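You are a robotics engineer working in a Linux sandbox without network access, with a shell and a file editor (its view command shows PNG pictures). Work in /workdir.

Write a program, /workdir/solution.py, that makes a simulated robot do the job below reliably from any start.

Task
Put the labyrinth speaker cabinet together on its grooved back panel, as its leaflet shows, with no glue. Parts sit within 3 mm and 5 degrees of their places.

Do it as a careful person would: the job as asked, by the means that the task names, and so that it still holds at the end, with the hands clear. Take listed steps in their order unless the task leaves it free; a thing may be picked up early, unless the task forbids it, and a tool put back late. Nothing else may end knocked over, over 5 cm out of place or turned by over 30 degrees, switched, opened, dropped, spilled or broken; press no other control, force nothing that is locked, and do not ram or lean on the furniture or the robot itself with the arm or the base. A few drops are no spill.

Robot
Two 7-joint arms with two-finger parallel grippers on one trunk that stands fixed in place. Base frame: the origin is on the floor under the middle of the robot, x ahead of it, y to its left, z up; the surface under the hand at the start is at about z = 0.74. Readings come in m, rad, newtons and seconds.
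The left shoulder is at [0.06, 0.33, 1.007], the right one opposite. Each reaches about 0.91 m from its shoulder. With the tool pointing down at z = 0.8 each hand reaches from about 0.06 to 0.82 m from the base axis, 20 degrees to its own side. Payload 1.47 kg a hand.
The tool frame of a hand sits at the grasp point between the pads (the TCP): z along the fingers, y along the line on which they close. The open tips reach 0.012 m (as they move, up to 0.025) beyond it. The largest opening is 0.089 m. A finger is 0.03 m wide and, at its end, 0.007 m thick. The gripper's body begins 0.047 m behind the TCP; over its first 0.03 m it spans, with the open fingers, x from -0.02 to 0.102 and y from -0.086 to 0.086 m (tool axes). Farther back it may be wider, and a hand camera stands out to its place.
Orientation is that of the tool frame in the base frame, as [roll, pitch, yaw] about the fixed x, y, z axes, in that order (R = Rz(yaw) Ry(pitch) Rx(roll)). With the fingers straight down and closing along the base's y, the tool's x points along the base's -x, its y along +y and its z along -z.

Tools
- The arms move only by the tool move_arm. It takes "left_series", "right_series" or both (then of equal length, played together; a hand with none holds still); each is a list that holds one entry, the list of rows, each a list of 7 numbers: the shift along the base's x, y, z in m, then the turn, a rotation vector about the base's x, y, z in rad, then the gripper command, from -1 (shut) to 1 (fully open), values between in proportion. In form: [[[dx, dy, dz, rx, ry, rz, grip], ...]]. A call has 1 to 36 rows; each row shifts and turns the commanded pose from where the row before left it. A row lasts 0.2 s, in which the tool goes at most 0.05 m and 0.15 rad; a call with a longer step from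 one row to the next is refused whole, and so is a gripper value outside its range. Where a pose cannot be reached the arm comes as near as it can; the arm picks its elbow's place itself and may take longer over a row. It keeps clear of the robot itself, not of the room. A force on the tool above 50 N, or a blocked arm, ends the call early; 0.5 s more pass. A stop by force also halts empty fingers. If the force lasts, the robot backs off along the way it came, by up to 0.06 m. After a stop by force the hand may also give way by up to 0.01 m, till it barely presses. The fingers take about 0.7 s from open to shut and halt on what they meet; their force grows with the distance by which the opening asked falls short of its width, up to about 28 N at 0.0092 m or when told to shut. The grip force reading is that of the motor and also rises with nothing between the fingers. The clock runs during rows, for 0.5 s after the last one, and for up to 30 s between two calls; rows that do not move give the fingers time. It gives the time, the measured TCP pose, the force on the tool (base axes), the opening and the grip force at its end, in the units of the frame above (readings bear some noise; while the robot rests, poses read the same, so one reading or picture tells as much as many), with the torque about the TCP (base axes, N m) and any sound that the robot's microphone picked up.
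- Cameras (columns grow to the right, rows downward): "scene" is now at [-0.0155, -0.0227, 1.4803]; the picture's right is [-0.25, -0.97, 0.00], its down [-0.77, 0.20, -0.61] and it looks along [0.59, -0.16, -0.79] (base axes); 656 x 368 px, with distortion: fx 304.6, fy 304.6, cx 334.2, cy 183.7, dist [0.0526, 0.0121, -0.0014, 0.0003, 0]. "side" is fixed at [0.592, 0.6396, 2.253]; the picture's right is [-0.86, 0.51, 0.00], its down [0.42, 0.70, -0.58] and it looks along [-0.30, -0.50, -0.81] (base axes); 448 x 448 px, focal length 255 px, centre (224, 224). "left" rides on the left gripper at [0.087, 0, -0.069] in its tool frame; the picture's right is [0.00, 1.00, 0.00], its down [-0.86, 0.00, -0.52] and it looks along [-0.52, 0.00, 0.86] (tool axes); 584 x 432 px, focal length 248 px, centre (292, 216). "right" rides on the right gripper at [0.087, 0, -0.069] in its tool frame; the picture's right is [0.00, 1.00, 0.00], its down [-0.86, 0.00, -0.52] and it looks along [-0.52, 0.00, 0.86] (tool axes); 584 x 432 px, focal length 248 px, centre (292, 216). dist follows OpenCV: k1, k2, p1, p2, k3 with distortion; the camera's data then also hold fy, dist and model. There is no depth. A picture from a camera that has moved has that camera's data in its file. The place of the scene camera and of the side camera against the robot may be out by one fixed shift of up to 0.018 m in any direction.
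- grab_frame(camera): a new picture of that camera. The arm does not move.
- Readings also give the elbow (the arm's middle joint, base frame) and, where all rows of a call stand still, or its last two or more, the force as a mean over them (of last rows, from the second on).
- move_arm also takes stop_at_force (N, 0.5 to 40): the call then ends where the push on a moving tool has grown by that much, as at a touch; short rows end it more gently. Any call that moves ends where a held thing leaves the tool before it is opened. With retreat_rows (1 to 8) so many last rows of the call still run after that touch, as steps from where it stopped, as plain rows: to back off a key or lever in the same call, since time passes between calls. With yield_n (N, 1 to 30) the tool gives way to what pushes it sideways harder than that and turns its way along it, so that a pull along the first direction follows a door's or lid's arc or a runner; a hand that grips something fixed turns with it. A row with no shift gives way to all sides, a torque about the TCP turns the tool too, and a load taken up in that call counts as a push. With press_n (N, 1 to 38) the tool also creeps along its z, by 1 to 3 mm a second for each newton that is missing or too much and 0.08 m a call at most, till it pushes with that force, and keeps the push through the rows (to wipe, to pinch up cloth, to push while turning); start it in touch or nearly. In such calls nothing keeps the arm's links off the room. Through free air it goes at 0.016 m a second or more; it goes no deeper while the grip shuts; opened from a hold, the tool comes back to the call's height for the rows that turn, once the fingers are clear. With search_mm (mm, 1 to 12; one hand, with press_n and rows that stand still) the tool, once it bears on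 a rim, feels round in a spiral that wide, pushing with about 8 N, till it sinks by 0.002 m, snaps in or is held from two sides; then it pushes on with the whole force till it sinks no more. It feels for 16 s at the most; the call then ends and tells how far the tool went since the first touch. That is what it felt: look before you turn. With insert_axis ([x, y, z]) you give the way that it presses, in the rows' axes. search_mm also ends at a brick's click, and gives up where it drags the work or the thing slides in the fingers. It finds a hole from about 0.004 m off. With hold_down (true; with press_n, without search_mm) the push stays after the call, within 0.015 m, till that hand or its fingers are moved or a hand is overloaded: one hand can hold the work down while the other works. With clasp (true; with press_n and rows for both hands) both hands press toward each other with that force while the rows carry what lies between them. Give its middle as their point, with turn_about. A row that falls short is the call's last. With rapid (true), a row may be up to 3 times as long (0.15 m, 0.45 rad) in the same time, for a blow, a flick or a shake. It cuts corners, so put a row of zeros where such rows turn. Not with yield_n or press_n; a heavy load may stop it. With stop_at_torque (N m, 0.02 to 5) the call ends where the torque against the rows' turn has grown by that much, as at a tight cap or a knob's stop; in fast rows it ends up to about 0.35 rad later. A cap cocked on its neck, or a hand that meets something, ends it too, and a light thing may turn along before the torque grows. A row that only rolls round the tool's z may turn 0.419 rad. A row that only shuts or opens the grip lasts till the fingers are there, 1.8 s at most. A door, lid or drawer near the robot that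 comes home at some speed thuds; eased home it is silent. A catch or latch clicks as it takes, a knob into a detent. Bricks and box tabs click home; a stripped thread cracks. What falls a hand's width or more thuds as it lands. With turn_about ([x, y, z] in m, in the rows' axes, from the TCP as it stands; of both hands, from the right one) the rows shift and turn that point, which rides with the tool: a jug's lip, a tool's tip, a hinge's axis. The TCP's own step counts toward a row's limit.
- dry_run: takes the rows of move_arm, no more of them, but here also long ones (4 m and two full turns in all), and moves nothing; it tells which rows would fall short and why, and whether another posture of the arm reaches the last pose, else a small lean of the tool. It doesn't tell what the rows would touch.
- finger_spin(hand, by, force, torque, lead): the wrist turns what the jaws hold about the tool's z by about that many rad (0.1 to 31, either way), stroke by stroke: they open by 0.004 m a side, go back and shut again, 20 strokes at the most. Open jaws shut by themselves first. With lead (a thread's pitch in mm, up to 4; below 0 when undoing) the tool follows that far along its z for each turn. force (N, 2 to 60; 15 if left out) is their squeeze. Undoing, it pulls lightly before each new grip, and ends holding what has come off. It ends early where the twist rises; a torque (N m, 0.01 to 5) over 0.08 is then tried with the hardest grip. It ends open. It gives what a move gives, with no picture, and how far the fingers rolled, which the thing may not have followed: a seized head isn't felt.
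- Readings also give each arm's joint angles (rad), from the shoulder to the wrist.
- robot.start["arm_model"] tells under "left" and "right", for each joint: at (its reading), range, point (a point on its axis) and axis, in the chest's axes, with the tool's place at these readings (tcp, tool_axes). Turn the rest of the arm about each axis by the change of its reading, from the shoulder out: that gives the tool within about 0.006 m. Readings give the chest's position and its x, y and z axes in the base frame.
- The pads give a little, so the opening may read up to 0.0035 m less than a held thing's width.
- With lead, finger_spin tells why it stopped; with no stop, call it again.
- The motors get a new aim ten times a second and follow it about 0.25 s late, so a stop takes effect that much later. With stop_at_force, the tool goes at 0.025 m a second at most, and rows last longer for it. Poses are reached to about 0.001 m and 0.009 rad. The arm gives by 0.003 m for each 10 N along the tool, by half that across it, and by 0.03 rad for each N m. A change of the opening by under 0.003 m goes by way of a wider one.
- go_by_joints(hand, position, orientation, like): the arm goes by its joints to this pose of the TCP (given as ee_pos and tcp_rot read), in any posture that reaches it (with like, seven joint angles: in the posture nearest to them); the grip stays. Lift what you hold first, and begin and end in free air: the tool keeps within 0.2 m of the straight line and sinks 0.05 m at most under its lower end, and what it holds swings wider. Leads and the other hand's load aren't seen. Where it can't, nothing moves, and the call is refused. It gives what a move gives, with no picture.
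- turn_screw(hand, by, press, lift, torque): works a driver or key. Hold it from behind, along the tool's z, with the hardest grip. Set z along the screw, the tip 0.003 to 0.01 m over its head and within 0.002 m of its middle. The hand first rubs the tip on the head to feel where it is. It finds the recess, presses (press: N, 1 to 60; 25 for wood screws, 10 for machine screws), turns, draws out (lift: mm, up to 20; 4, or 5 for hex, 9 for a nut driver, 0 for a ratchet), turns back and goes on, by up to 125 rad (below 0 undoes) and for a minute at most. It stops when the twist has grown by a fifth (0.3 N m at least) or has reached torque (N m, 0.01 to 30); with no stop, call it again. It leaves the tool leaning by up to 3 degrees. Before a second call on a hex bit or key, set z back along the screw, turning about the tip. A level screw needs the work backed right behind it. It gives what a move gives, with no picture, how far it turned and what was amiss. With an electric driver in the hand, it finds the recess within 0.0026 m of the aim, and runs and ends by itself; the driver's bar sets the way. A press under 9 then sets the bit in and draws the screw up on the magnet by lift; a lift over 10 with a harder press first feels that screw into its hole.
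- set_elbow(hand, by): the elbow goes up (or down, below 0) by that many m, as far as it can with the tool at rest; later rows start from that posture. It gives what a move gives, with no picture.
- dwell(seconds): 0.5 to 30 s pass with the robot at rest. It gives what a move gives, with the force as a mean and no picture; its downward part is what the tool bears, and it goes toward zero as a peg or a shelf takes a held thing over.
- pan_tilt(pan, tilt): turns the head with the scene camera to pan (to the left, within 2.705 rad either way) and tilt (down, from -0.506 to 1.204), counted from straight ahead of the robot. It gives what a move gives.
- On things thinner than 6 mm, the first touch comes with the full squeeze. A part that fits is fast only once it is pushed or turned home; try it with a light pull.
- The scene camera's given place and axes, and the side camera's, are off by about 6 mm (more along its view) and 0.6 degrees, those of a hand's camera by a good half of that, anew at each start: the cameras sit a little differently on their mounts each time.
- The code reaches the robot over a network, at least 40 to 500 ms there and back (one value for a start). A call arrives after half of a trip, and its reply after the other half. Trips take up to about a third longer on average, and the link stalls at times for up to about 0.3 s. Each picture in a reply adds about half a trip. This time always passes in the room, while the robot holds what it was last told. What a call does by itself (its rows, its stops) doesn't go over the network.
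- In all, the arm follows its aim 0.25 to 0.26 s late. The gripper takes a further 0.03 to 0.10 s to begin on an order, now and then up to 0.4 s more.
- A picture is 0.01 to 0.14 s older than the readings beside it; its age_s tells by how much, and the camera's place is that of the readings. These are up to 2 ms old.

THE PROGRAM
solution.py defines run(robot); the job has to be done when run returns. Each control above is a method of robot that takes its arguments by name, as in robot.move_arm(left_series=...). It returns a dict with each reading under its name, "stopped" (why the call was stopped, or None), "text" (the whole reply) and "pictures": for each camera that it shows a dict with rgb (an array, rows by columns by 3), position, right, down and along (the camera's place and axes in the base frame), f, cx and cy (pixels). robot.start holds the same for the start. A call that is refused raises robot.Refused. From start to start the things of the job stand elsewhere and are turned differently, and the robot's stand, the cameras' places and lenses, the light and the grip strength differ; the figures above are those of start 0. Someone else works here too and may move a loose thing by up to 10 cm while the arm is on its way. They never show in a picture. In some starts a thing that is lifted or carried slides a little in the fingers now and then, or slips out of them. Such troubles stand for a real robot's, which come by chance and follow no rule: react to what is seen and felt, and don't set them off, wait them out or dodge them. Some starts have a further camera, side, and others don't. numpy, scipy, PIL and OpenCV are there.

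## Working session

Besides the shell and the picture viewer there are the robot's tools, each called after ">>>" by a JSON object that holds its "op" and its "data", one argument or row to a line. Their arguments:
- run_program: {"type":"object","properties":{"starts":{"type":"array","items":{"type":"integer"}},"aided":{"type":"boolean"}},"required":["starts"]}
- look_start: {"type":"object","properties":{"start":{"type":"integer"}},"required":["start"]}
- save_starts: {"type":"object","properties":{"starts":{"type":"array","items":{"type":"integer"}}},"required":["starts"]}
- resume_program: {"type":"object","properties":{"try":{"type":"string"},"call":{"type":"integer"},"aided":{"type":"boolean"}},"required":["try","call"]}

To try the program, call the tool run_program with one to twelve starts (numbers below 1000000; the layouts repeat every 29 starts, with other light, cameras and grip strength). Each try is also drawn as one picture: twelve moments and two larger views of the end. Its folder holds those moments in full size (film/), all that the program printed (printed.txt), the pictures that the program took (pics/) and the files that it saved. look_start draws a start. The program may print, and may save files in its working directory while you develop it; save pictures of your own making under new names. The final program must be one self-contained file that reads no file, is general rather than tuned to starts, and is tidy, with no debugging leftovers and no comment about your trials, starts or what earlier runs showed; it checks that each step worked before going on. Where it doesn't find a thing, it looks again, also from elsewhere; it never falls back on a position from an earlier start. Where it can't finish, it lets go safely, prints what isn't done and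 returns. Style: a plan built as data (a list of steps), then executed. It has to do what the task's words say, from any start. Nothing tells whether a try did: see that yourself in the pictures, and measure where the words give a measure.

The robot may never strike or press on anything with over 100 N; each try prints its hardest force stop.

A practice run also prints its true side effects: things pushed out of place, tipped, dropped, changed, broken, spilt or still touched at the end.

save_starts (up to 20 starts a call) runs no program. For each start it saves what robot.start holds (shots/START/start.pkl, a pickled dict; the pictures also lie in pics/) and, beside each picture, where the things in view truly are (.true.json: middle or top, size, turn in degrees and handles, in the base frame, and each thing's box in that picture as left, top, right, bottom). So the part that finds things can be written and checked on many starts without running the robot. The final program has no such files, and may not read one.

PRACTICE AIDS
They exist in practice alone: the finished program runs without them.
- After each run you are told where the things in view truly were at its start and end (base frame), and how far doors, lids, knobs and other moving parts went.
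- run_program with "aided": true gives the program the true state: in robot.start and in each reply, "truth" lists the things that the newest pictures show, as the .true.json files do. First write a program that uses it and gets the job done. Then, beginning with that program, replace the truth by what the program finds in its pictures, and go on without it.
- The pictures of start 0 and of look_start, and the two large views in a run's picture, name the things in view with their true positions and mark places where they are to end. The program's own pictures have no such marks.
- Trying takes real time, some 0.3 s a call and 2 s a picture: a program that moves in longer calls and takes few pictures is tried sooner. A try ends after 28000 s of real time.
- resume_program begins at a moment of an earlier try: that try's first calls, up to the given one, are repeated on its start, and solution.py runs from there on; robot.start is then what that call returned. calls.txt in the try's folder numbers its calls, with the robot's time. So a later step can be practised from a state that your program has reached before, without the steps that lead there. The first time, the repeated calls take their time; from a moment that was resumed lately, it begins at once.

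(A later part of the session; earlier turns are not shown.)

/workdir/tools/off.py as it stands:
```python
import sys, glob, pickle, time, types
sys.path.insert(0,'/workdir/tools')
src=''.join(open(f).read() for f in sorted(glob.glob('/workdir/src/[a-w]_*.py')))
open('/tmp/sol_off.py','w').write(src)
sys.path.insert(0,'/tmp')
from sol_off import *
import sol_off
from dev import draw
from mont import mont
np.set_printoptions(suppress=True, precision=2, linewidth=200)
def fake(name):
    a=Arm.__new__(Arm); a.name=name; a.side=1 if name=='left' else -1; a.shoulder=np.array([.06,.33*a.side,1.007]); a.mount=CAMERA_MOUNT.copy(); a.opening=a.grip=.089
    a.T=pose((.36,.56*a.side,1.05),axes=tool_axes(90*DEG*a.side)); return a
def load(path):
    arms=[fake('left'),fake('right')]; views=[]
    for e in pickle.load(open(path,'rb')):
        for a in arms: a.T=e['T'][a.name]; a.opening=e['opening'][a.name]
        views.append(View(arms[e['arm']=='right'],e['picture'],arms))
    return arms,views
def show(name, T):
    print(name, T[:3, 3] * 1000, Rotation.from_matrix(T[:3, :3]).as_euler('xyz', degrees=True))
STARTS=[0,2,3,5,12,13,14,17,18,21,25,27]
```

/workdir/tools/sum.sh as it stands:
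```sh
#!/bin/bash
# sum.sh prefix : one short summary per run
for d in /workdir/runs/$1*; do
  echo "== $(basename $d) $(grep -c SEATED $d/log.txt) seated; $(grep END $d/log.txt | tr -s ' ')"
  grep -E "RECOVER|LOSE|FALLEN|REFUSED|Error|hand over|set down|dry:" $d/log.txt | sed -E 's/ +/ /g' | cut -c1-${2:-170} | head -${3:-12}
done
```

>>> {"op": "run_program", "data": {
  "starts": [29,30,31,32,33,34,35,36]
}}

```text
start 29: the program ran to its end; ended at 1881 s after 1041 calls; force stops 0; side effects: none; picture: runs/021_start29/film.png
truly, at the start (base frame, m): grooved back panel middle [0.498, -0.093, 0.747], turned -26.0 degrees; long wall middle [0.781, 0.288, 0.778], turned -68.0 degrees; long wall middle [0.744, 0.274, 0.778], turned -68.0 degrees; short wall middle [0.706, 0.259, 0.778], turned -68.0 degrees; short wall middle [0.669, 0.244, 0.778], turned -68.0 degrees; walnut divider middle [0.632, 0.229, 0.778], turned -68.0 degrees; walnut divider middle [0.595, 0.215, 0.778], turned -68.0 degrees; walnut divider middle [0.558, 0.2, 0.778], turned -68.0 degrees; foam damper middle [0.735, 0.003, 0.763], turned 159.0 degrees; foam damper middle [0.514, 0.1, 0.763], turned -142.0 degrees; short dowel middle [0.756, -0.167, 0.764], turned -106.0 degrees; short dowel middle [0.746, -0.202, 0.764], turned -106.0 degrees; short dowel middle [0.735, -0.236, 0.764], turned -106.0 degrees; short dowel middle [0.725, -0.271, 0.764], turned -106.0 degrees; bamboo baffle middle [0.589, -0.308, 0.774], turned -84.0 degrees; blue terminal pack middle [0.48, -0.705, 0.75], turned -3.0 degrees
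truly, at the end (base frame, m): grooved back panel middle [0.498, -0.093, 0.747], turned -26.0 degrees; long wall middle [0.528, -0.031, 0.779], turned -26.0 degrees; long wall middle [0.468, -0.155, 0.779], turned -26.0 degrees; short wall middle [0.596, -0.141, 0.779], turned -116.0 degrees; short wall middle [0.4, -0.045, 0.779], turned -116.0 degrees; walnut divider middle [0.546, -0.136, 0.779], turned 64.0 degrees; walnut divider middle [0.517, -0.082, 0.779], turned 64.0 degrees; walnut divider middle [0.456, -0.093, 0.779], turned 64.0 degrees; foam damper middle [0.531, -0.11, 0.778], turned 154.0 degrees; foam damper middle [0.487, -0.086, 0.778], turned 154.0 degrees; short dowel middle [0.451, 0.007, 0.808], turned -160.0 degrees; short dowel middle [0.604, -0.068, 0.808], turned 169.0 degrees; short dowel middle [0.544, -0.192, 0.808], turned 79.0 degrees; short dowel middle [0.391, -0.118, 0.808], turned -10.0 degrees; bamboo baffle middle [0.497, -0.093, 0.815], turned -26.0 degrees; black banana plug middle [0.53, 0.605, 0.746], turned -90.0 degrees
baffle: the back panel does not take the baffle
baffle: the back panel does not take the baffle
baffle: the back panel does not take the baffle
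baffle: the back panel does not take the baffle
baffle: the back panel does not take the baffle
baffle: the baffle has moved in the fingers
The cabinet is assembled.

start 30: the program ran to its end; ended at 831 s after 465 calls; force stops 0; side effects: none; picture: runs/021_start30/film.png
truly, at the start (base frame, m): grooved back panel middle [0.478, -0.1, 0.747], turned -133.0 degrees; long wall middle [0.725, 0.256, 0.778], turned -90.0 degrees; long wall middle [0.685, 0.256, 0.778], turned -90.0 degrees; short wall middle [0.645, 0.256, 0.778], turned -90.0 degrees; short wall middle [0.605, 0.256, 0.778], turned -90.0 degrees; walnut divider middle [0.565, 0.256, 0.778], turned -90.0 degrees; walnut divider middle [0.525, 0.256, 0.778], turned -90.0 degrees; walnut divider middle [0.485, 0.256, 0.778], turned -90.0 degrees; foam damper middle [0.715, 0.071, 0.763], turned 117.0 degrees; foam damper middle [0.549, 0.101, 0.763], turned -136.0 degrees; short dowel middle [0.762, -0.23, 0.764], turned -97.0 degrees; short dowel middle [0.757, -0.266, 0.764], turned -97.0 degrees; short dowel middle [0.753, -0.302, 0.764], turned -97.0 degrees; short dowel middle [0.748, -0.337, 0.764], turned -97.0 degrees; bamboo baffle middle [0.565, -0.376, 0.774], turned -122.0 degrees; blue terminal pack middle [0.48, -0.705, 0.75], turned -3.0 degrees
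truly, at the end (base frame, m): grooved back panel middle [0.477, -0.102, 0.747], turned -133.0 degrees; long wall middle [0.528, -0.149, 0.779], turned -133.0 degrees; long wall middle [0.426, -0.055, 0.779], turned 47.0 degrees; short wall middle [0.404, -0.182, 0.779], turned 137.0 degrees; short wall middle [0.552, -0.022, 0.779], turned 137.0 degrees; walnut divider middle [0.422, -0.134, 0.779], turned 138.0 degrees; walnut divider middle [0.483, -0.123, 0.779], turned 137.0 degrees; walnut divider middle [0.489, -0.061, 0.779], turned 137.0 degrees; foam damper middle [0.452, -0.127, 0.778], turned 47.0 degrees; foam damper middle [0.486, -0.092, 0.778], turned -133.0 degrees; short dowel middle [0.484, 0.008, 0.808], turned -105.0 degrees; bamboo baffle middle [0.565, -0.376, 0.774], turned -122.0 degrees; black banana plug middle [0.53, 0.605, 0.746], turned -90.0 degrees; blue banana plug middle [0.53, 0.565, 0.746], turned -90.0 degrees; black banana plug middle [0.53, 0.645, 0.746], turned -90.0 degrees; blue banana plug middle [0.53, 0.525, 0.746], turned -90.0 degrees
truly, parts that move: kit box inner wall turns from 90 (shut) to 0 (open) degrees: 0 at the start, 0 to 0 on the way, 0 at the end
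second dowel: the dowel has left the fingers
second dowel: the dowel cannot be held in any useful way
second dowel: the dowel cannot be held in any useful way
second dowel: the dowel cannot be held in any useful way
second dowel: the dowel cannot be held in any useful way
second dowel: the dowel cannot be held in any useful way
second dowel: the dowel cannot be held in any useful way
second dowel: the dowel cannot be held in any useful way
second dowel: the dowel cannot be held in any useful way
Cannot go on: the dowel cannot be held in any useful way
Not done: second dowel, third dowel, fourth dowel, baffle

start 31: the program ran to its end; ended at 1165 s after 652 calls; force stops 0; side effects: none; picture: runs/021_start31/film.png
truly, at the start (base frame, m): grooved back panel middle [0.586, -0.079, 0.747], turned -89.0 degrees; long wall middle [0.68, 0.2, 0.778], turned -69.0 degrees; long wall middle [0.643, 0.186, 0.778], turned -69.0 degrees; short wall middle [0.606, 0.172, 0.778], turned -69.0 degrees; short wall middle [0.568, 0.157, 0.778], turned -69.0 degrees; walnut divider middle [0.531, 0.143, 0.778], turned -69.0 degrees; walnut divider middle [0.494, 0.129, 0.778], turned -69.0 degrees; walnut divider middle [0.456, 0.114, 0.778], turned -69.0 degrees; foam damper middle [0.452, -0.058, 0.763], turned 62.0 degrees; foam damper middle [0.751, -0.064, 0.763], turned -151.0 degrees; short dowel middle [0.758, -0.211, 0.764], turned -105.0 degrees; short dowel middle [0.748, -0.245, 0.764], turned -105.0 degrees; short dowel middle [0.739, -0.28, 0.764], turned -105.0 degrees; short dowel middle [0.73, -0.315, 0.764], turned -105.0 degrees; bamboo baffle middle [0.532, -0.382, 0.774], turned -62.0 degrees; yellow capacitor middle [0.36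, -0.705, 0.75], turned -6.0 degrees
truly, at the end (base frame, m): grooved back panel middle [0.588, -0.082, 0.747], turned -89.0 degrees; long wall middle [0.657, -0.08, 0.782], turned -89.0 degrees; long wall middle [0.519, -0.083, 0.779], turned -89.0 degrees; short wall middle [0.591, -0.19, 0.779], turned 1.0 degrees; short wall middle [0.586, 0.027, 0.779], turned 1.0 degrees; walnut divider middle [0.571, -0.144, 0.779], turned -179.0 degrees; walnut divider middle [0.607, -0.093, 0.779], turned -179.0 degrees; walnut divider middle [0.569, -0.044, 0.779], turned -179.0 degrees; foam damper middle [0.588, -0.067, 0.778], turned 92.0 degrees; foam damper middle [0.589, -0.119, 0.778], turned 92.0 degrees; bamboo baffle middle [0.532, -0.382, 0.774], turned -62.0 degrees; black banana plug middle [0.53, 0.605, 0.746], turned -90.0 degrees; blue banana plug middle [0.53, 0.565, 0.746], turned -90.0 degrees; black banana plug middle [0.53, 0.645, 0.746], turned -90.0 degrees; blue banana plug middle [0.53, 0.525, 0.746], turned -90.0 degrees; blue terminal pack middle [0.48, -0.705, 0.75], turned -3.0 degrees
second long wall: the long wall has left the fingers
third dowel: the back panel does not take the dowel
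third dowel: the dowel is not in its hole
third dowel: the dowel cannot be held in any useful way
third dowel: the dowel cannot be held in any useful way
third dowel: the dowel cannot be held in any useful way
third dowel: the dowel cannot be held in any useful way
third dowel: the dowel cannot be held in any useful way
third dowel: the dowel cannot be held in any useful way
third dowel: the dowel cannot be held in any useful way
Cannot go on: the dowel cannot be held in any useful way
Not done: third dowel, fourth dowel, baffle

start 32: the program ran to its end; ended at 883 s after 506 calls; force stops 0; side effects: none; picture: runs/021_start32/film.png
truly, at the start (base frame, m): grooved back panel middle [0.4, -0.181, 0.747], turned 108.0 degrees; long wall middle [0.746, 0.135, 0.778], turned -84.0 degrees; long wall middle [0.707, 0.131, 0.778], turned -84.0 degrees; short wall middle [0.667, 0.128, 0.778], turned -84.0 degrees; short wall middle [0.627, 0.124, 0.778], turned -84.0 degrees; walnut divider middle [0.587, 0.12, 0.778], turned -84.0 degrees; walnut divider middle [0.547, 0.116, 0.778], turned -84.0 degrees; walnut divider middle [0.508, 0.112, 0.778], turned -84.0 degrees; foam damper middle [0.628, -0.032, 0.763], turned -28.0 degrees; foam damper middle [0.737, -0.17, 0.763], turned 101.0 degrees; bamboo baffle middle [0.508, -0.461, 0.774], turned -114.0 degrees; black banana plug middle [0.53, 0.545, 0.746], turned -90.0 degrees; black banana plug middle [0.53, 0.505, 0.746], turned -90.0 degrees; blue banana plug middle [0.53, 0.465, 0.746], turned -90.0 degrees; black lead middle [0.654, 0.525, 0.742]; blue banana plug middle [0.53, 0.425, 0.746], turned -90.0 degrees
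truly, at the end (base frame, m): grooved back panel middle [0.399, -0.178, 0.747], turned 108.0 degrees; long wall middle [0.334, -0.2, 0.779], turned -72.0 degrees; long wall middle [0.465, -0.157, 0.779], turned -72.0 degrees; short wall middle [0.366, -0.074, 0.779], turned 18.0 degrees; short wall middle [0.433, -0.282, 0.779], turned 18.0 degrees; walnut divider middle [0.398, -0.113, 0.779], turned -162.0 degrees; walnut divider middle [0.378, -0.172, 0.779], turned -162.0 degrees; walnut divider middle [0.428, -0.209, 0.779], turned 18.0 degrees; foam damper middle [0.403, -0.19, 0.778], turned -72.0 degrees; foam damper middle [0.387, -0.143, 0.778], turned 108.0 degrees; bamboo baffle middle [0.4, -0.179, 0.815], turned 108.0 degrees; black banana plug middle [0.53, 0.545, 0.746], turned -90.0 degrees; black banana plug middle [0.53, 0.505, 0.746], turned -90.0 degrees; panel rest middle [0.51, -0.456, 0.754], turned -114.0 degrees; blue banana plug middle [0.53, 0.465, 0.746], turned -90.0 degrees; blue banana plug middle [0.53, 0.425, 0.746], turned -90.0 degrees
The cabinet is assembled.

start 33: the program ran to its end; ended at 797 s after 509 calls; force stops 0; side effects: none; picture: runs/021_start33/film.png
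truly, at the start (base frame, m): grooved back panel middle [0.443, -0.161, 0.747], turned 111.0 degrees; long wall middle [0.64, 0.205, 0.778], turned -86.0 degrees; long wall middle [0.6, 0.203, 0.778], turned -86.0 degrees; short wall middle [0.56, 0.2, 0.778], turned -86.0 degrees; short wall middle [0.52, 0.198, 0.778], turned -86.0 degrees; walnut divider middle [0.48, 0.195, 0.778], turned -86.0 degrees; walnut divider middle [0.44, 0.193, 0.778], turned -86.0 degrees; walnut divider middle [0.4, 0.19, 0.778], turned -86.0 degrees; foam damper middle [0.47, 0.053, 0.763], turned 18.0 degrees; foam damper middle [0.712, -0.162, 0.763], turned 8.0 degrees; short dowel middle [0.718, -0.299, 0.764], turned -83.0 degrees; short dowel middle [0.722, -0.335, 0.764], turned -83.0 degrees; short dowel middle [0.726, -0.371, 0.764], turned -83.0 degrees; short dowel middle [0.73, -0.406, 0.764], turned -83.0 degrees; bamboo baffle middle [0.53, -0.427, 0.774], turned -66.0 degrees; panel rest middle [0.528, -0.422, 0.754], turned -66.0 degrees
truly, at the end (base frame, m): grooved back panel middle [0.443, -0.159, 0.747], turned 111.0 degrees; long wall middle [0.379, -0.184, 0.779], turned -69.0 degrees; long wall middle [0.507, -0.133, 0.779], turned 111.0 degrees; short wall middle [0.404, -0.057, 0.779], turned -159.0 degrees; short wall middle [0.483, -0.26, 0.779], turned -159.0 degrees; walnut divider middle [0.437, -0.094, 0.779], turned -159.0 degrees; walnut divider middle [0.421, -0.154, 0.779], turned 21.0 degrees; walnut divider middle [0.475, -0.191, 0.779], turned -159.0 degrees; foam damper middle [0.448, -0.172, 0.778], turned -69.0 degrees; foam damper middle [0.43, -0.125, 0.778], turned -69.0 degrees; bamboo baffle middle [0.444, -0.159, 0.815],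 turned 111.0 degrees; black banana plug middle [0.53, 0.595, 0.746], turned -90.0 degrees; black banana plug middle [0.53, 0.555, 0.746], turned -90.0 degrees; blue banana plug middle [0.53, 0.515, 0.746], turned -90.0 degrees; blue banana plug middle [0.53, 0.475, 0.746], turned -90.0 degrees; blue terminal pack middle [0.48, -0.755, 0.75], turned -3.0 degrees
The cabinet is assembled.

start 34: the program ran to its end; ended at 1003 s after 527 calls; force stops 0; side effects: none; picture: runs/021_start34/film.png
truly, at the start (base frame, m): grooved back panel middle [0.533, 0.024, 0.747], turned 66.0 degrees; long wall middle [0.755, 0.271, 0.778], turned -89.0 degrees; long wall middle [0.715, 0.271, 0.778], turned -89.0 degrees; short wall middle [0.675, 0.27, 0.778], turned -89.0 degrees; short wall middle [0.635, 0.269, 0.778], turned -89.0 degrees; walnut divider middle [0.595, 0.268, 0.778], turned -89.0 degrees; walnut divider middle [0.555, 0.267, 0.778], turned -89.0 degrees; walnut divider middle [0.515, 0.266, 0.778], turned -89.0 degrees; foam damper middle [0.789, 0.02, 0.763], turned -57.0 degrees; foam damper middle [0.705, -0.095, 0.763], turned -37.0 degrees; short dowel middle [0.714, -0.22, 0.764], turned -100.0 degrees; short dowel middle [0.708, -0.256, 0.764], turned -100.0 degrees; short dowel middle [0.702, -0.291, 0.764], turned -100.0 degrees; short dowel middle [0.696, -0.326, 0.764], turned -100.0 degrees; bamboo baffle middle [0.541, -0.27, 0.774], turned -93.0 degrees; yellow capacitor middle [0.41, -0.655, 0.75], turned -6.0 degrees
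truly, at the end (base frame, m): grooved back panel middle [0.533, 0.019, 0.747], turned 66.0 degrees; long wall middle [0.47, 0.047, 0.779], turned 66.0 degrees; long wall middle [0.597, -0.01, 0.779], turned -114.0 degrees; short wall middle [0.578, 0.118, 0.779], turned 156.0 degrees; short wall middle [0.489, -0.081, 0.779], turned 156.0 degrees; walnut divider middle [0.535, -0.023, 0.779], turned 156.0 degrees; short dowel middle [0.505, 0.124, 0.808], turned -99.0 degrees; short dowel middle [0.631, 0.068, 0.808], turned -129.0 degrees; bamboo baffle middle [0.533, 0.018, 0.815], turned 66.0 degrees; blue terminal pack middle [0.53, -0.655, 0.75], turned -3.0 degrees; blue banana plug middle [0.58, 0.615, 0.746], turned -90.0 degrees; blue banana plug middle [0.58, 0.575, 0.746], turned -90.0 degrees; yellow capacitor middle [0.41, -0.655, 0.75], turned -6.0 degrees; black banana plug middle [0.58, 0.655, 0.746], turned -90.0 degrees; green banana plug middle [0.58, 0.535, 0.746], turned -90.0 degrees; black banana plug middle [0.58, 0.695, 0.746], turned -90.0 degrees
The cabinet is assembled.

start 35: the program ran to its end; ended at 692 s after 386 calls; force stops 0; side effects: none; picture: runs/021_start35/film.png
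truly, at the start (base frame, m): grooved back panel middle [0.465, -0.001, 0.747], turned 1.0 degrees; long wall middle [0.739, 0.19, 0.778], turned -103.0 degrees; long wall middle [0.7, 0.199, 0.778], turned -103.0 degrees; short wall middle [0.661, 0.208, 0.778], turned -103.0 degrees; short wall middle [0.622, 0.218, 0.778], turned -103.0 degrees; walnut divider middle [0.583, 0.227, 0.778], turned -103.0 degrees; walnut divider middle [0.545, 0.236, 0.778], turned -103.0 degrees; walnut divider middle [0.506, 0.246, 0.778], turned -103.0 degrees; foam damper middle [0.673, -0.088, 0.763], turned -125.0 degrees; foam damper middle [0.721, -0.18, 0.763], turned 10.0 degrees; short dowel middle [0.725, -0.26, 0.764], turned -63.0 degrees; short dowel middle [0.742, -0.292, 0.764], turned -63.0 degrees; short dowel middle [0.759, -0.324, 0.764], turned -63.0 degrees; short dowel middle [0.775, -0.356, 0.764], turned -63.0 degrees; bamboo baffle middle [0.517, -0.286, 0.774], turned -126.0 degrees; panel rack middle [0.622, 0.218, 0.75], turned -103.0 degrees
truly, at the end (base frame, m): grooved back panel middle [0.47, -0.001, 0.747], turned 1.0 degrees; long wall middle [0.469, 0.068, 0.779], turned -179.0 degrees; long wall middle [0.472, -0.07, 0.779], turned -179.0 degrees; short wall middle [0.579, 0.0, 0.779], turned 91.0 degrees; short wall middle [0.361, -0.003, 0.779], turned 91.0 degrees; walnut divider middle [0.532, -0.018, 0.779], turned 91.0 degrees; walnut divider middle [0.482, 0.018, 0.779], turned 91.0 degrees; walnut divider middle [0.432, -0.02, 0.779], turned 91.0 degrees; foam damper middle [0.457, -0.001, 0.778], turned -179.0 degrees; foam damper middle [0.508, -0.001, 0.778], turned 1.0 degrees; bamboo baffle middle [0.517, -0.286, 0.774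], turned -126.0 degrees; black banana plug middle [0.58, 0.605, 0.746], turned -90.0 degrees; blue banana plug middle [0.58, 0.565, 0.746], turned -90.0 degrees; black banana plug middle [0.58, 0.645, 0.746], turned -90.0 degrees; blue terminal pack middle [0.53, -0.705, 0.75], turned -3.0 degrees; blue banana plug middle [0.58, 0.525, 0.746], turned -90.0 degrees
first dowel: the dowel has left the fingers
first dowel: the dowel cannot be held in any useful way
first dowel: the dowel cannot be held in any useful way
first dowel: the dowel cannot be held in any useful way
first dowel: the dowel cannot be held in any useful way
first dowel: the dowel cannot be held in any useful way
first dowel: the dowel cannot be held in any useful way
first dowel: the dowel cannot be held in any useful way
first dowel: the dowel cannot be held in any useful way
Cannot go on: the dowel cannot be held in any useful way
Not done: first dowel, second dowel, third dowel, fourth dowel, baffle

start 36: the program ran to its end; ended at 746 s after 469 calls; force stops 0; side effects: none; picture: runs/021_start36/film.png
truly, at the start (base frame, m): grooved back panel middle [0.562, -0.012, 0.747], turned -92.0 degrees; long wall middle [0.655, 0.273, 0.778], turned -69.0 degrees; long wall middle [0.618, 0.259, 0.778], turned -69.0 degrees; short wall middle [0.58, 0.245, 0.778], turned -69.0 degrees; short wall middle [0.543, 0.231, 0.778], turned -69.0 degrees; walnut divider middle [0.505, 0.217, 0.778], turned -69.0 degrees; walnut divider middle [0.468, 0.202, 0.778], turned -69.0 degrees; walnut divider middle [0.431, 0.188, 0.778], turned -69.0 degrees; foam damper middle [0.395, 0.003, 0.763], turned 50.0 degrees; foam damper middle [0.704, -0.086, 0.763], turned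 -97.0 degrees; short dowel middle [0.72, -0.177, 0.764], turned -83.0 degrees; short dowel middle [0.724, -0.212, 0.764], turned -83.0 degrees; short dowel middle [0.729, -0.248, 0.764], turned -83.0 degrees; bamboo baffle middle [0.549, -0.374, 0.774], turned -65.0 degrees; panel rack middle [0.543, 0.231, 0.75], turned -69.0 degrees; green banana plug middle [0.53, 0.445, 0.746], turned -90.0 degrees
truly, at the end (base frame, m): grooved back panel middle [0.563, -0.012, 0.747], turned -93.0 degrees; long wall middle [0.632, -0.015, 0.779], turned 87.0 degrees; long wall middle [0.494, -0.008, 0.779], turned -93.0 degrees; short wall middle [0.558, -0.12, 0.779], turned -3.0 degrees; short wall middle [0.569, 0.097, 0.779], turned -3.0 degrees; walnut divider middle [0.542, -0.073, 0.779], turned -3.0 degrees; walnut divider middle [0.581, -0.025, 0.779], turned -3.0 degrees; walnut divider middle [0.547, 0.027, 0.779], turned -3.0 degrees; foam damper middle [0.564, 0.0, 0.778], turned 87.0 degrees; foam damper middle [0.561, -0.048, 0.778], turned -93.0 degrees; short dowel middle [0.499, 0.076, 0.808], turned -60.0 degrees; short dowel middle [0.491, -0.093, 0.808], turned -61.0 degrees; bamboo baffle middle [0.564, -0.012, 0.815], turned -93.0 degrees; black banana plug middle [0.53, 0.605, 0.746], turned -90.0 degrees; blue banana plug middle [0.53, 0.565, 0.746], turned -90.0 degrees; black banana plug middle [0.53, 0.645, 0.746], turned -90.0 degrees
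The cabinet is assembled.
```

```bash
cd /workdir; tools/sum.sh 021 170 7; grep -n -B14 -m1 RECOVER runs/021_start30/log.txt | sed -E 's/ +/ /g' | cut -c1-190;  grep -n -B14 -m1 RECOVER runs/021_start35/log.txt | sed -E 's/ +/ /g' | cut -c1-190
```

```text
== 021_start29 14 seated; [1041 1881s 2322r] END
[ 168 330s 364r] move set down [450. 120. 763.] [0. 0. 0.] value 7.2
[ 536 992s 1106r] RECOVER Trouble the back panel does not take the baffle
[ 625 1148s 1311r] RECOVER Trouble the back panel does not take the baffle
[ 714 1302s 1505r] RECOVER Trouble the back panel does not take the baffle
[ 802 1456s 1722r] RECOVER Trouble the back panel does not take the baffle
[ 891 1611s 1952r] RECOVER Trouble the back panel does not take the baffle
[ 953 1721s 2107r] RECOVER Astray the baffle has moved in the fingers
== 021_start30 11 seated; [ 465 831s 942r] END
[ 271 473s 531r] move set down [480. 120. 770.] [0. 0. 0.] value 7.4
[ 352 604s 683r] RECOVER Astray the dowel has left the fingers
[ 352 604s 683r] LOSE dowel [ 689.4 -301.4 859.2] [ -0.2 0.4 172.4]
[ 361 620s 718r] FALLEN dowel v[59, 60, 61] from [ 689.4 -301.4 859.2] [ -0.2 0.4 172.4] -> [ 726.1 -292.8 747.9] [ 7.5 70.1 -89.3] 19s Fit(count=174, support=np.float64(
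[ 361 620s 721r] RECOVER Trouble the dowel cannot be held in any useful way
[ 370 654s 756r] RECOVER Trouble the dowel cannot be held in any useful way
[ 379 670s 775r] RECOVER Trouble the dowel cannot be held in any useful way
== 021_start31 11 seated; [ 652 1165s 1531r] END
[ 169 306s 374r] move set down [390. -30. 763.] [0. 0. 0.] value 7.2
[ 304 510s 589r] RECOVER Astray the long wall has left the fingers
[ 304 510s 589r] LOSE long wall [656.3 187.8 861.3] [ -0.5 -0.1 -69.7]
[ 313 524s 602r] FALLEN long wall v[52, 53, 54] from [656.3 187.8 861.3] [ -0.5 -0.1 -69.7] -> [676.1 210.3 778.3] [180. 0.1 111. ] 2s Fit(count=674, support=np.float64(0
[ 321 549s 635r] move hand over [480. 293. 885.2] [ -0. 59.9 -90. ] value 17.7
[ 516 868s 1049r] RECOVER Trouble the back panel does not take the dowel
[ 554 934s 1122r] RECOVER Astray the dowel is not in its hole
== 021_start32 14 seated; [ 506 882s 1021r] END
[ 440 768s 886r] move set down [ 510.5 -456.2 774. ] [0. 0. 0.] value 8.9
== 021_start33 14 seated; [ 509 797s 901r] END
== 021_start34 14 seated; [ 527 1003s 1049r] END
[ 163 329s 358r] move set down [360. 90. 763.] [0. 0. 0.] value 7.7
[ 459 872s 905r] move set down [ 521.3 -253.7 774. ] [ 0. 0. 150.] value 10.3
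== 021_start35 9 seated; [ 386 692s 726r] END
[ 312 559s 587r] RECOVER Astray the dowel has left the fingers
[ 312 559s 587r] LOSE dowel [387.3 -71.4 845.5] [-0. 16. 1.2]
[ 321 574s 604r] FALLEN dowel v[54, 55, 56] from [387.3 -71.4 845.5] [-0. 16. 1.2] -> [ 425.4 -112.4 743.6] [92.5 -9.3 78.9] 4s Fit(count=174, support=np.float64(0.741379
[ 321 574s 607r] RECOVER Trouble the dowel cannot be held in any useful way
[ 330 593s 622r] RECOVER Trouble the dowel cannot be held in any useful way
[ 339 608s 637r] RECOVER Trouble the dowel cannot be held in any useful way
[ 348 623s 652r] RECOVER Trouble the dowel cannot be held in any useful way
== 021_start36 14 seated; [ 469 746s 872r] END
176-[ 328 563s 633r] dowel in hand [-1.3 0. 26.8] [180. 12.1 180. ] hole [ 0.5 -0.3]
177-[ 332 567s 638r] move_arm right {'stop_at_force': 1.5} [-2.8 -0.1 14.7] [ -0.2 -16. -0.2] F [0.3 0.2 0. ] op 5.9 ['stopped in row 3 (right hand): the force on the tool changed by as muc'
178-[ 333 572s 647r] move_arm right {'press_n': 4} [-1. 0.4 4. ] [-0.3 0.2 -0.2] F [1.2 1.5 2.1] op 5.9 [] 
179-[ 334 575s 651r] move_arm right {'press_n': 9} [-1.1 0.4 1.5] [-0.2 0.1 -0.3] F [-1. -1. 7.9] op 5.9 [] 
180-[ 334 575s 651r] leave [-1.1 0.4 1.5] [-0.2 0.1 -0.3] q [ 0.5 0.3 0.2 2.1 -0. 0.5 -0.1]
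181-[ 340 585s 660r] move_arm right {'stop_at_force': 3} [485.7 10.5 847.3] [179.9 -0.1 47. ] F [-0.6 0.7 1.1] op 0.1 ['stopped in row 6 (right hand): the force on the tool changed by as muc
182-[ 341 587s 663r] move_arm right {'press_n': 8} [487.1 11. 846.7] [179.9 -0.4 47. ] F [-1.4 -1. 6.7] op 0.1 [] 
183-[ 342 588s 665r] SEATED [ 0.5 -0.3 -0.3] [0. 0. 0.]
184-[ 342 588s 665r] STEP second dowel
185-[ 342 588s 666r] pick dowel right at [ 752.5 -301.1 764. ] [ 0. 0. 82.5] grasp [ 3.8 0. 26.8] [180. -12. 180.] spare 0.084 wrist 0.29
186-[ 345 593s 670r] fit dowel block v[58] r5 sup 0.90/301 moved [ 0.2 -0.2 0. ] [0. 0. 0.1] -> [ 755. -283.4 750. ] [ 0. -0. 82.6]
187-[ 349 600s 677r] holds 6.1 F [ 0.1 0.1 -0. ] q [ 0.1 0.8 -0.1 1.4 0. 0.7 0.2]
188-[ 350 601s 680r] move enter 1 value 0.0
189-[ 352 604s 683r] move_arm right {} [-78.7 360.7 51.2] [ -0.2 0.4 -54.8] F [0.1 0.3 0. ] op 0.0 ['stopped in row 9 (right hand): the held thing left the tool; the comma'] 
190:[ 352 604s 683r] RECOVER Astray the dowel has left the fingers
153-[ 283 507s 536r] fit back panel v[51] r5 sup 0.90/590 moved [-0.1 0.1 -0. ] [-0. 0. -0.1] -> [469.3 -0.3 747.5] [ 0. -0. 1.1]
154-[ 294 521s 552r] move_arm left {'stop_at_force': 1.5} [-1. 4.5 4.8] [-12.1 0.6 -0.1] F [-0.6 1.2 0. ] op 12.0 ['stopped in row 3 (left hand): the force on the tool changed by as much'] 
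155-[ 295 525s 559r] move_arm left {'press_n': 4} [ 0.5 0.2 -0.1] [-0.1 -0.3 -0. ] F [ 1. -0. 3.1] op 12.0 [] 
156-[ 296 528s 562r] move_arm left {'press_n': 9} [ 0.8 -0.2 -0.1] [-0.1 -0.3 -0. ] F [-2.1 1. 7.4] op 12.0 [] 
157-[ 296 528s 562r] leave [ 0.8 -0.2 -0.1] [-0.1 -0.3 -0. ] q [ 0.5 0.3 0. 2.2 -0. 0.7 0.6]
158-[ 300 534s 567r] fit back panel v[52] r5 sup 0.80/953 moved [ 0.6 -0.4 0. ] [-0. -0. -0.1] -> [469.8 -0.7 747.5] [ 0. -0. 1.]
159-[ 300 534s 567r] fit long wall v[52] r5 sup 0.89/179 moved [0.1 0.1 0. ] [-0. 0. 0.] 
160-[ 300 534s 567r] SEATED [0.1 0.1 0. ] [-0. 0. 0.]
161-[ 300 534s 567r] STEP first dowel
162-[ 300 534s 567r] pick dowel right at [ 726. -259.8 764. ] [ 0. -0. -62.8] grasp [ 0. 0. 27.2] [180. 0. 180.] spare 0.054 wrist -1.84
163-[ 305 544s 575r] fit dowel block v[53] r5 sup 0.83/236 moved [-0.3 -0.6 0. ] [-0. -0. 0.1] -> [ 750.4 -308.4 750. ] [ 0. -0. -62.7]
164-[ 309 551s 579r] holds 6.0 F [ 0.1 0.1 -0.2] q [ 0.1 0.9 -0. 1.2 0. 1. -2. ]
165-[ 310 553s 581r] move enter 0 value 0.1
166-[ 312 559s 587r] move_arm right {} [ 1.2 -0.2 37.5] [-0. 16. 0.2] F [-0.4 0.5 0.1] op 0.1 ['heard: thud', 'stopped in row 27 (right hand): the held thing left the tool; the comm'] 
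167:[ 312 559s 587r] RECOVER Astray the dowel has left the fingers
```

```bash
cd /workdir; python3 tools/vw.py 021_start31 52r 53r 021_start30 59r 60r 021_start35 54r 55r; sed -n '/second long wall/,/SEATED/p' runs/021_start31/log.txt | sed -E 's/ +/ /g' | cut -c1-190 | head -32
```

```text
[ 294 495s 575r] STEP second long wall
[ 294 495s 575r] pick long wall left at [680. 199.9 778. ] [ -0. 0. -69.] grasp [-31.8 0. 27.6] [180. -30. 0.] spare 0.159 wrist -1.13
[ 297 499s 579r] fit rack v[51] r5 sup 0.94/380 moved [ 0.1 -0. -0. ] [-0. 0. -0.] -> [568.1 156.9 750. ] [ -0. 0. -69.]
[ 297 499s 579r] fit long wall v[51] r5 sup 0.99/187 moved [ 0.1 0. -0. ] [ 0. -0. 0.] 
[ 301 506s 584r] holds 12.1 F [ 0.3 0.3 -0.3] q [-0.3 0.6 0.4 1.8 0.4 0.6 -1.6]
[ 302 507s 586r] move enter 0 value 1.2
[ 304 510s 589r] move_arm left {} [-268.5 6. 82.3] [-0.5 -0.1 19.3] F [ 0.1 -3.2 0. ] op 0.3 ['stopped in row 8 (left hand): the held thing left the tool; the comman'] 
[ 304 510s 589r] RECOVER Astray the long wall has left the fingers
[ 304 510s 589r] LOSE long wall [656.3 187.8 861.3] [ -0.5 -0.1 -69.7]
[ 313 524s 602r] FALLEN long wall v[52, 53, 54] from [656.3 187.8 861.3] [ -0.5 -0.1 -69.7] -> [676.1 210.3 778.3] [180. 0.1 111. ] 2s Fit(count=674, support=np.float64(0.9554896142433235), 
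[ 313 524s 603r] audit [52, 53, 54] bac0.82/1519 rac0.87/467 div0.90/202 div0.98/55 sho0.95/275 lon0.93/208 dam0.85/65 lon0.96/674
[ 313 524s 603r] STEP second long wall
[ 313 524s 610r] pick long wall left at [676.1 210.3 778.2] [180. 0.1 111. ] grasp [112.6 0. -5.8] [ 0. 60. 180.] spare 0.183 wrist -1.46
[ 316 541s 622r] fit long wall v[55, 52, 53, 54] r5 sup 0.97/887 moved [ 0. 0. -0.1] [ 0. 0. -0.] -> [676.1 210.3 778.1] [180. 0. 111.]
[ 320 548s 626r] holds 12.2 F [ 0.1 -0.1 -0. ] q [-0.5 0.7 0.3 1.9 1.2 1. -2.4]
[ 321 549s 635r] move hand over [480. 293. 885.2] [ -0. 59.9 -90. ] value 17.7
[ 325 568s 657r] go_by_joints right {} [480.7 139.4 979.8] [179.5 -59.9 90.4] F [-1.1 -0.4 -0.2] op 30.1 [] [-0.4 0.7 1.3 2.1 0.7 0.3 -1.6]
[ 329 572s 662r] hold long wall v[56, 57] moved [0.2 0.1 0. ] [ 0.1 -0.4 -0. ] sup 0.87
[ 334 580s 672r] holds 12.1 F [0. 0.2 0.1] q [ 0. 1. 1.1 1.8 0.6 0. -1.7]
[ 336 583s 677r] move enter 0 value 0.6
[ 341 594s 695r] hold long wall v[58] moved [-1.5 0.2 -0. ] [ 0.1 -2.7 0. ] sup 0.62
[ 341 594s 695r] fit back panel v[58] r5 sup 0.85/697 moved [0.4 0.2 0. ] [-0. 0. 0.1] -> [586.8 -82.1 747.5] [ -0. -0. -88.9]
[ 345 599s 702r] hold long wall v[59] moved [ 0.2 0. -0. ] [0. 2. 0.] sup 0.78
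[ 345 599s 702r] fit back panel v[59] r5 sup 0.87/570 moved [ 0.1 -0.1 -0. ] [0. 0. 0.] -> [586.8 -82.2 747.5] [ -0. -0. -88.9]
[ 352 607s 714r] move_arm right {'stop_at_force': 1.5} [-1.3 5.6 6.9] [-12. 0.9 -0.2] F [ 0.1 -0.4 -0.1] op 12.1 ['stopped in row 3 (right hand): the force on the tool changed by as muc'] 
[ 353 611s 724r] move_arm right {'press_n': 4} [0.1 1. 5.3] [ 0.1 0. -0.3] F [0.3 0.1 3.2] op 12.1 [] 
[ 356 615s 731r] hold long wall v[60] moved [ 0. -0. -0.] [-0. -0.1 0. ] sup 0.79
[ 356 615s 731r] fit back panel v[60] r5 sup 0.82/610 moved [ 0.3 0.1 -0. ] [ 0. -0. 0.1] -> [587.2 -82.1 747.5] [ -0. -0. -88.8]
[ 362 622s 742r] move_arm right {'stop_at_force': 1.5} [-2.3 5.1 7.8] [-12.1 1. 0. ] F [ 1.6 -0.2 -0.3] op 12.1 ['stopped in row 3 (right hand): the force on the tool changed by as muc'] 
[ 363 627s 751r] move_arm right {'press_n': 4} [-1.1 0.9 1. ] [0.1 0.1 0. ] F [0.5 0.3 2.8] op 12.1 [] 
[ 364 629s 755r] move_arm right {'press_n': 9} [-1. 1. 1.] [ 0.1 -0. 0.1] F [-1.3 -0.9 7.9] op 12.1 [] 
[ 364 629s 755r] leave [-1. 1. 1.] [ 0.1 -0. 0.1] q [ 0.1 0.7 0.3 1.5 -0.2 1. -1.1]
```

View /workdir/view/m0.png

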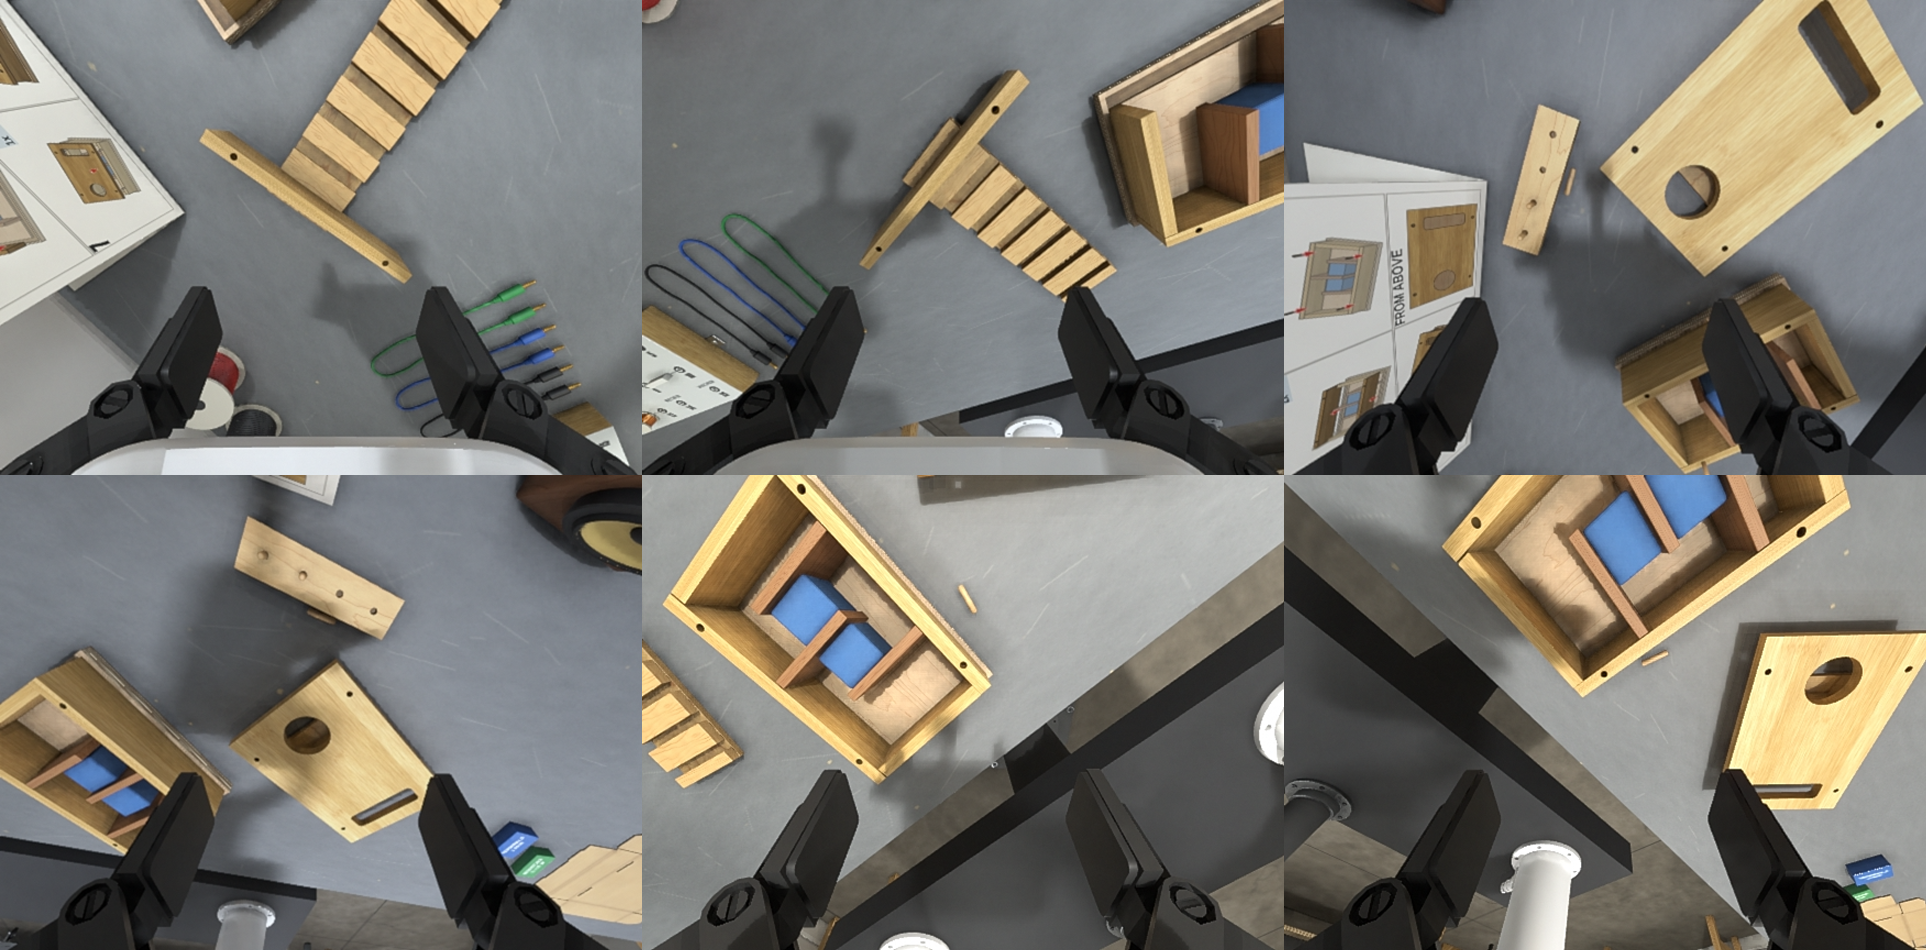

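```bash
cd /workdir; sed -n '/STEP baffle/,$p' runs/021_start29/log.txt | sed -E 's/ +/ /g; s/stopped in row ([0-9]+) \((left|right) hand\): the force on the tool changed[^]]*/touch/; s/move_arm //; s/stop_at_force/saf/' | cut -c1-170 | head -34; echo; sed -n '/STEP baffle/,$p' runs/021_start29/log.txt | sed -E 's/ +/ /g; s/stopped in row ([0-9]+) \((left|right) hand\): the force on the tool changed[^]]*/touch/; s/move_arm //; s/stop_at_force/saf/' | cut -c1-170 | tail -32
```

```text
[ 453 847s 929r] STEP baffle
[ 462 861s 942r] audit [69, 70, 71] bac0.84/3747 baf1.00/786 baf0.70/92 rac0.84/387 div0.94/256 div0.91/265 div0.82/298 sho0.84/366 sho0.87/378 lon0.99/495 lon0.95/534 do
[ 462 861s 942r] pick baffle right at [ 561.4 -334.9 774. ] [ 0. -0. -150.] grasp [109.4 0. 7.9] [180. 0. 90.] spare 0.313 wrist 1.0
[ 465 871s 949r] fit baffle v[72] r5 sup 0.97/283 moved [ 0.1 -0.5 0. ] [0. 0. 0.1] -> [ 561.4 -335.5 774. ] [ 0. 0. -149.8]
[ 469 878s 953r] holds 20.7 F [-0.1 -0.2 0.1] q [-0.1 0.2 -0.1 2.5 0. 0.5 0.9]
[ 470 880s 955r] move enter 0 value 0.3
[ 473 887s 963r] hold baffle v[73] moved [ 0. -0.2 -0. ] [-0. 0. 0.2] sup 0.86
[ 477 891s 968r] hold baffle v[74] moved [ 0.1 -0.1 -0. ] [ 0. -0.1 0.1] sup 0.86
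[ 483 900s 976r] right {'saf': 1.5} [ 4.4 0.8 28.5] [-0.1 10.1 0. ] F [-0.2 0. -1.5] op 20.7 ['touch] 
[ 484 904s 984r] right {'press_n': 4} [ 0.2 -0. 10.5] [0.5 0.2 0.4] F [-0.2 0. 1.5] op 20.7 [] 
[ 485 907s 990r] right {'press_n': 9} [-0.2 0.9 7.1] [0.5 0.4 0.2] F [-1.1 -0.2 4.8] op 20.7 [] 
[ 488 911s 1000r] hold baffle v[75] moved [ 1.4 -0. -0. ] [-0.4 4.2 0. ] sup 0.70
[ 494 920s 1010r] right {'saf': 1.5} [ 4.2 0.5 28.7] [-0.4 10.1 -0.2] F [-0.4 -0.1 -2.9] op 20.7 ['touch] 
[ 495 924s 1018r] right {'press_n': 4} [-0.5 0.9 12.5] [-0.4 0.9 -0.1] F [0.2 0.1 1.5] op 20.7 [] 
[ 498 928s 1024r] hold baffle v[76] moved [ 0.8 0. -0. ] [-0.1 1.6 -0. ] sup 0.75
[ 504 936s 1035r] right {'saf': 1.5} [ 3.4 -0.9 28.8] [-0.1 10. 0.3] F [-0.9 -0.5 -1.5] op 20.7 ['touch] 
[ 505 940s 1043r] right {'press_n': 4} [-1.1 -1.2 11.4] [ 0.3 -0. 0.4] F [ 0.3 -0.1 1.2] op 20.7 [] 
[ 508 945s 1051r] hold baffle v[77] moved [ 0.3 0. -0. ] [-0.1 1.2 0. ] sup 0.73
[ 514 953s 1058r] right {'saf': 1.5} [ 6.5 0.2 28.5] [-0.1 10.1 0.3] F [ 0. 1.4 -2. ] op 20.7 ['touch] 
[ 515 957s 1065r] right {'press_n': 4} [ 1.4 0.4 14.3] [-0.1 0.3 0.3] F [ 0.5 -0. 1.4] op 20.7 [] 
[ 518 962s 1070r] hold baffle v[78] moved [-0. 0. -0.] [ 0. -0. 0.] sup 0.72
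[ 524 970s 1079r] right {'saf': 1.5} [ 4.6 1. 28.5] [-0.1 9.9 -0. ] F [ 0.6 0.1 -2.3] op 20.7 ['touch] 
[ 525 974s 1085r] right {'press_n': 4} [-0.5 1.1 14.2] [-0. 0.3 0. ] F [0.1 0.3 1.3] op 20.7 [] 
[ 528 978s 1091r] hold baffle v[79] moved [-0. 0. -0.] [ 0. -0. -0.] sup 0.74
[ 534 987s 1098r] right {'saf': 1.5} [ 4.3 -1. 28.8] [ 0. 10.1 0.1] F [ 0.6 -1. -2.1] op 20.7 ['touch] 
[ 535 991s 1104r] right {'press_n': 4} [-0.7 -1.4 14.5] [-0. 0.5 0.1] F [ 0.8 -0. 1.5] op 20.7 [] 
[ 536 992s 1106r] RECOVER Trouble the back panel does not take the baffle
[ 549 1018s 1134r] audit [80, 81, 82] bac0.83/3730 baf0.40/423 rac0.82/306 div0.80/302 div0.84/263 div0.85/313 sho0.85/386 sho0.89/396 lon0.98/456 lon0.98/504 dow1.00/251
[ 549 1018s 1134r] STEP baffle
[ 558 1033s 1151r] audit [83, 84, 85] bac0.81/3699 baf0.44/394 rac0.83/418 div0.79/242 div0.82/267 div0.82/305 sho0.84/384 sho0.86/377 lon0.99/425 lon0.98/505 dow1.00/277
[ 558 1033s 1151r] move enter 0 value 0.4
[ 563 1045s 1169r] hold baffle v[86] moved [-0. -0. 0.] [ 0.1 -0.1 0. ] sup 0.76
[ 567 1050s 1174r] hold baffle v[87] moved [0. 0. 0.] [-0. 0.1 -0. ] sup 0.77
[ 573 1058s 1183r] right {'saf': 1.5} [ 4.9 -0.4 28.9] [ 0. 10.1 0.1] F [-0.7 -0.7 -1.8] op 20.7 ['touch] 

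[ 942 1701s 2074r] hold baffle v[141] moved [-0.2 0. -0. ] [-0.1 -1. 0.1] sup 0.62
[ 948 1709s 2085r] right {'saf': 1.5} [ 2.7 0.3 29.8] [-0.1 10.1 -0.4] F [-1. -0.2 -1.2] op 20.7 ['touch] 
[ 949 1713s 2093r] right {'press_n': 4} [-2.2 -0.2 8.4] [ 0.4 -0.1 -0.2] F [0.5 0.1 1.1] op 20.7 [] 
[ 950 1716s 2098r] right {'press_n': 9} [-0.8 1.2 5.5] [ 0.5 -0.2 -0.3] F [0.1 0.2 5. ] op 20.7 [] 
[ 953 1721s 2107r] hold baffle v[142] moved [0. 0. 0.] [0. 0. 0.] raised sup 0.16
[ 953 1721s 2107r] RECOVER Astray the baffle has moved in the fingers
[ 959 1735s 2124r] right {'saf': 3} [ 152.9 -174.6 -39.7] [-0.5 -0.2 26.1] F [-1. 0. -3.] op 20.7 ['touch] 
[ 962 1740s 2129r] LOSE baffle [ 559.2 -317.1 774. ] [0. 0. 0.]
[ 973 1758s 2148r] FALLEN baffle v[143, 144, 145] from [ 559.2 -317.1 774. ] [0. 0. 0.] -> [ 559. -319.7 774.4] [ 0. -0.1 0.4] 2s Fit(count=1393, support=np.float64(0.998
[ 973 1758s 2149r] audit [143, 144, 145] bac0.85/2015 div0.99/122 div1.00/160 div0.96/180 sho1.00/62 sho0.87/245 lon0.89/416 lon1.00/48 dow0.97/393 dow0.64/58 dow0.87/87 
[ 973 1758s 2149r] STEP baffle
[ 982 1775s 2169r] audit [146, 147, 148] bac0.83/3787 baf0.64/91 rac0.84/381 div0.93/248 div0.90/278 div0.82/298 sho0.83/375 sho0.87/361 lon0.99/501 lon0.96/538 dow0.99/3
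[ 982 1775s 2169r] pick baffle right at [ 559. -319.1 774.7] [-0.2 -0.1 0.4] grasp [109.4 0. 14.9] [180. 0. 90.] spare 0.116 wrist -1.46
[ 985 1782s 2175r] fit baffle v[149, 143, 144, 145] r5 sup 0.99/1678 moved [ 0. -0.6 -0.3] [ 0.3 -0. -0. ] -> [ 559. -319.7 774.3] [ 0.1 -0.1 0.4]
[ 991 1792s 2184r] holds 20.8 F [0.1 0.1 0. ] q [ 0.1 0.7 -0.1 1.6 0. 0.8 -1.6]
[ 992 1794s 2187r] move enter 0 value 0.2
[ 995 1799s 2196r] hold baffle v[150] moved [ 0.6 -0.2 0. ] [ 0.8 -0.1 0.1] sup 0.88
[ 999 1804s 2203r] hold baffle v[151] moved [ 0.1 -0. -0. ] [0. 0. 0.1] sup 0.90
[1005 1812s 2214r] right {'saf': 1.5} [ 5.6 1.5 29. ] [-0. 10.2 -0.3] F [ 0.4 0. -1.4] op 20.8 ['touch] 
[1006 1816s 2224r] right {'press_n': 4} [ 0.7 1.4 14.1] [ 0. 0.1 -0.3] F [-0. 0. 1.2] op 20.8 [] 
[1009 1820s 2232r] hold baffle v[152] moved [ 0.1 -0. -0. ] [ 0. -0. 0.] sup 0.90
[1015 1829s 2243r] right {'saf': 1.5} [ 4.5 0.4 29. ] [-0. 10.2 -0.1] F [ 0. 0.2 -1.4] op 20.8 ['touch] 
[1016 1833s 2253r] right {'press_n': 4} [ 0. 0.4 14.5] [-0. 0.5 -0.2] F [0.2 0.1 1.6] op 20.8 [] 
[1019 1837s 2262r] hold baffle v[153] moved [ 0. -0. 0.] [ 0. -0. 0.] sup 0.89
[1025 1846s 2273r] right {'saf': 1.5} [ 3.6 0.1 28.2] [-0.1 10.1 0. ] F [-0.9 -0.5 -1.1] op 20.8 ['touch] 
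[1026 1850s 2283r] right {'press_n': 4} [-1.2 -0.2 10.5] [-0.2 0.2 0. ] F [ 0.1 -0.1 1.1] op 20.8 [] 
[1027 1853s 2290r] right {'press_n': 9} [-1.2 -0.2 -0.2] [0.7 0.6 0. ] F [ 0. -0.1 2.5] op 20.8 [] 
[1027 1853s 2290r] leave [-1.2 -0.2 -0.2] [0.7 0.6 0. ] q [ 0.3 0.5 -0. 1.8 0. 0.8 -0.8]
[1039 1874s 2316r] audit [154, 155, 156] bac0.94/1463 baf0.48/328 rac0.85/384 dow0.99/361 dow1.00/33 dow1.00/27 dow0.97/33 dow0.85/33 baf1.00/1254
[1039 1874s 2316r] fit baffle v[154, 155, 156] r5 sup 1.00/1254 moved [-0. -0. 0.] [-0. 0. 0.] 
[1039 1874s 2316r] SEATED [-0.1 0.1 0.4] [-0.2 -0.1 0. ]
[1041 1881s 2322r] END
```

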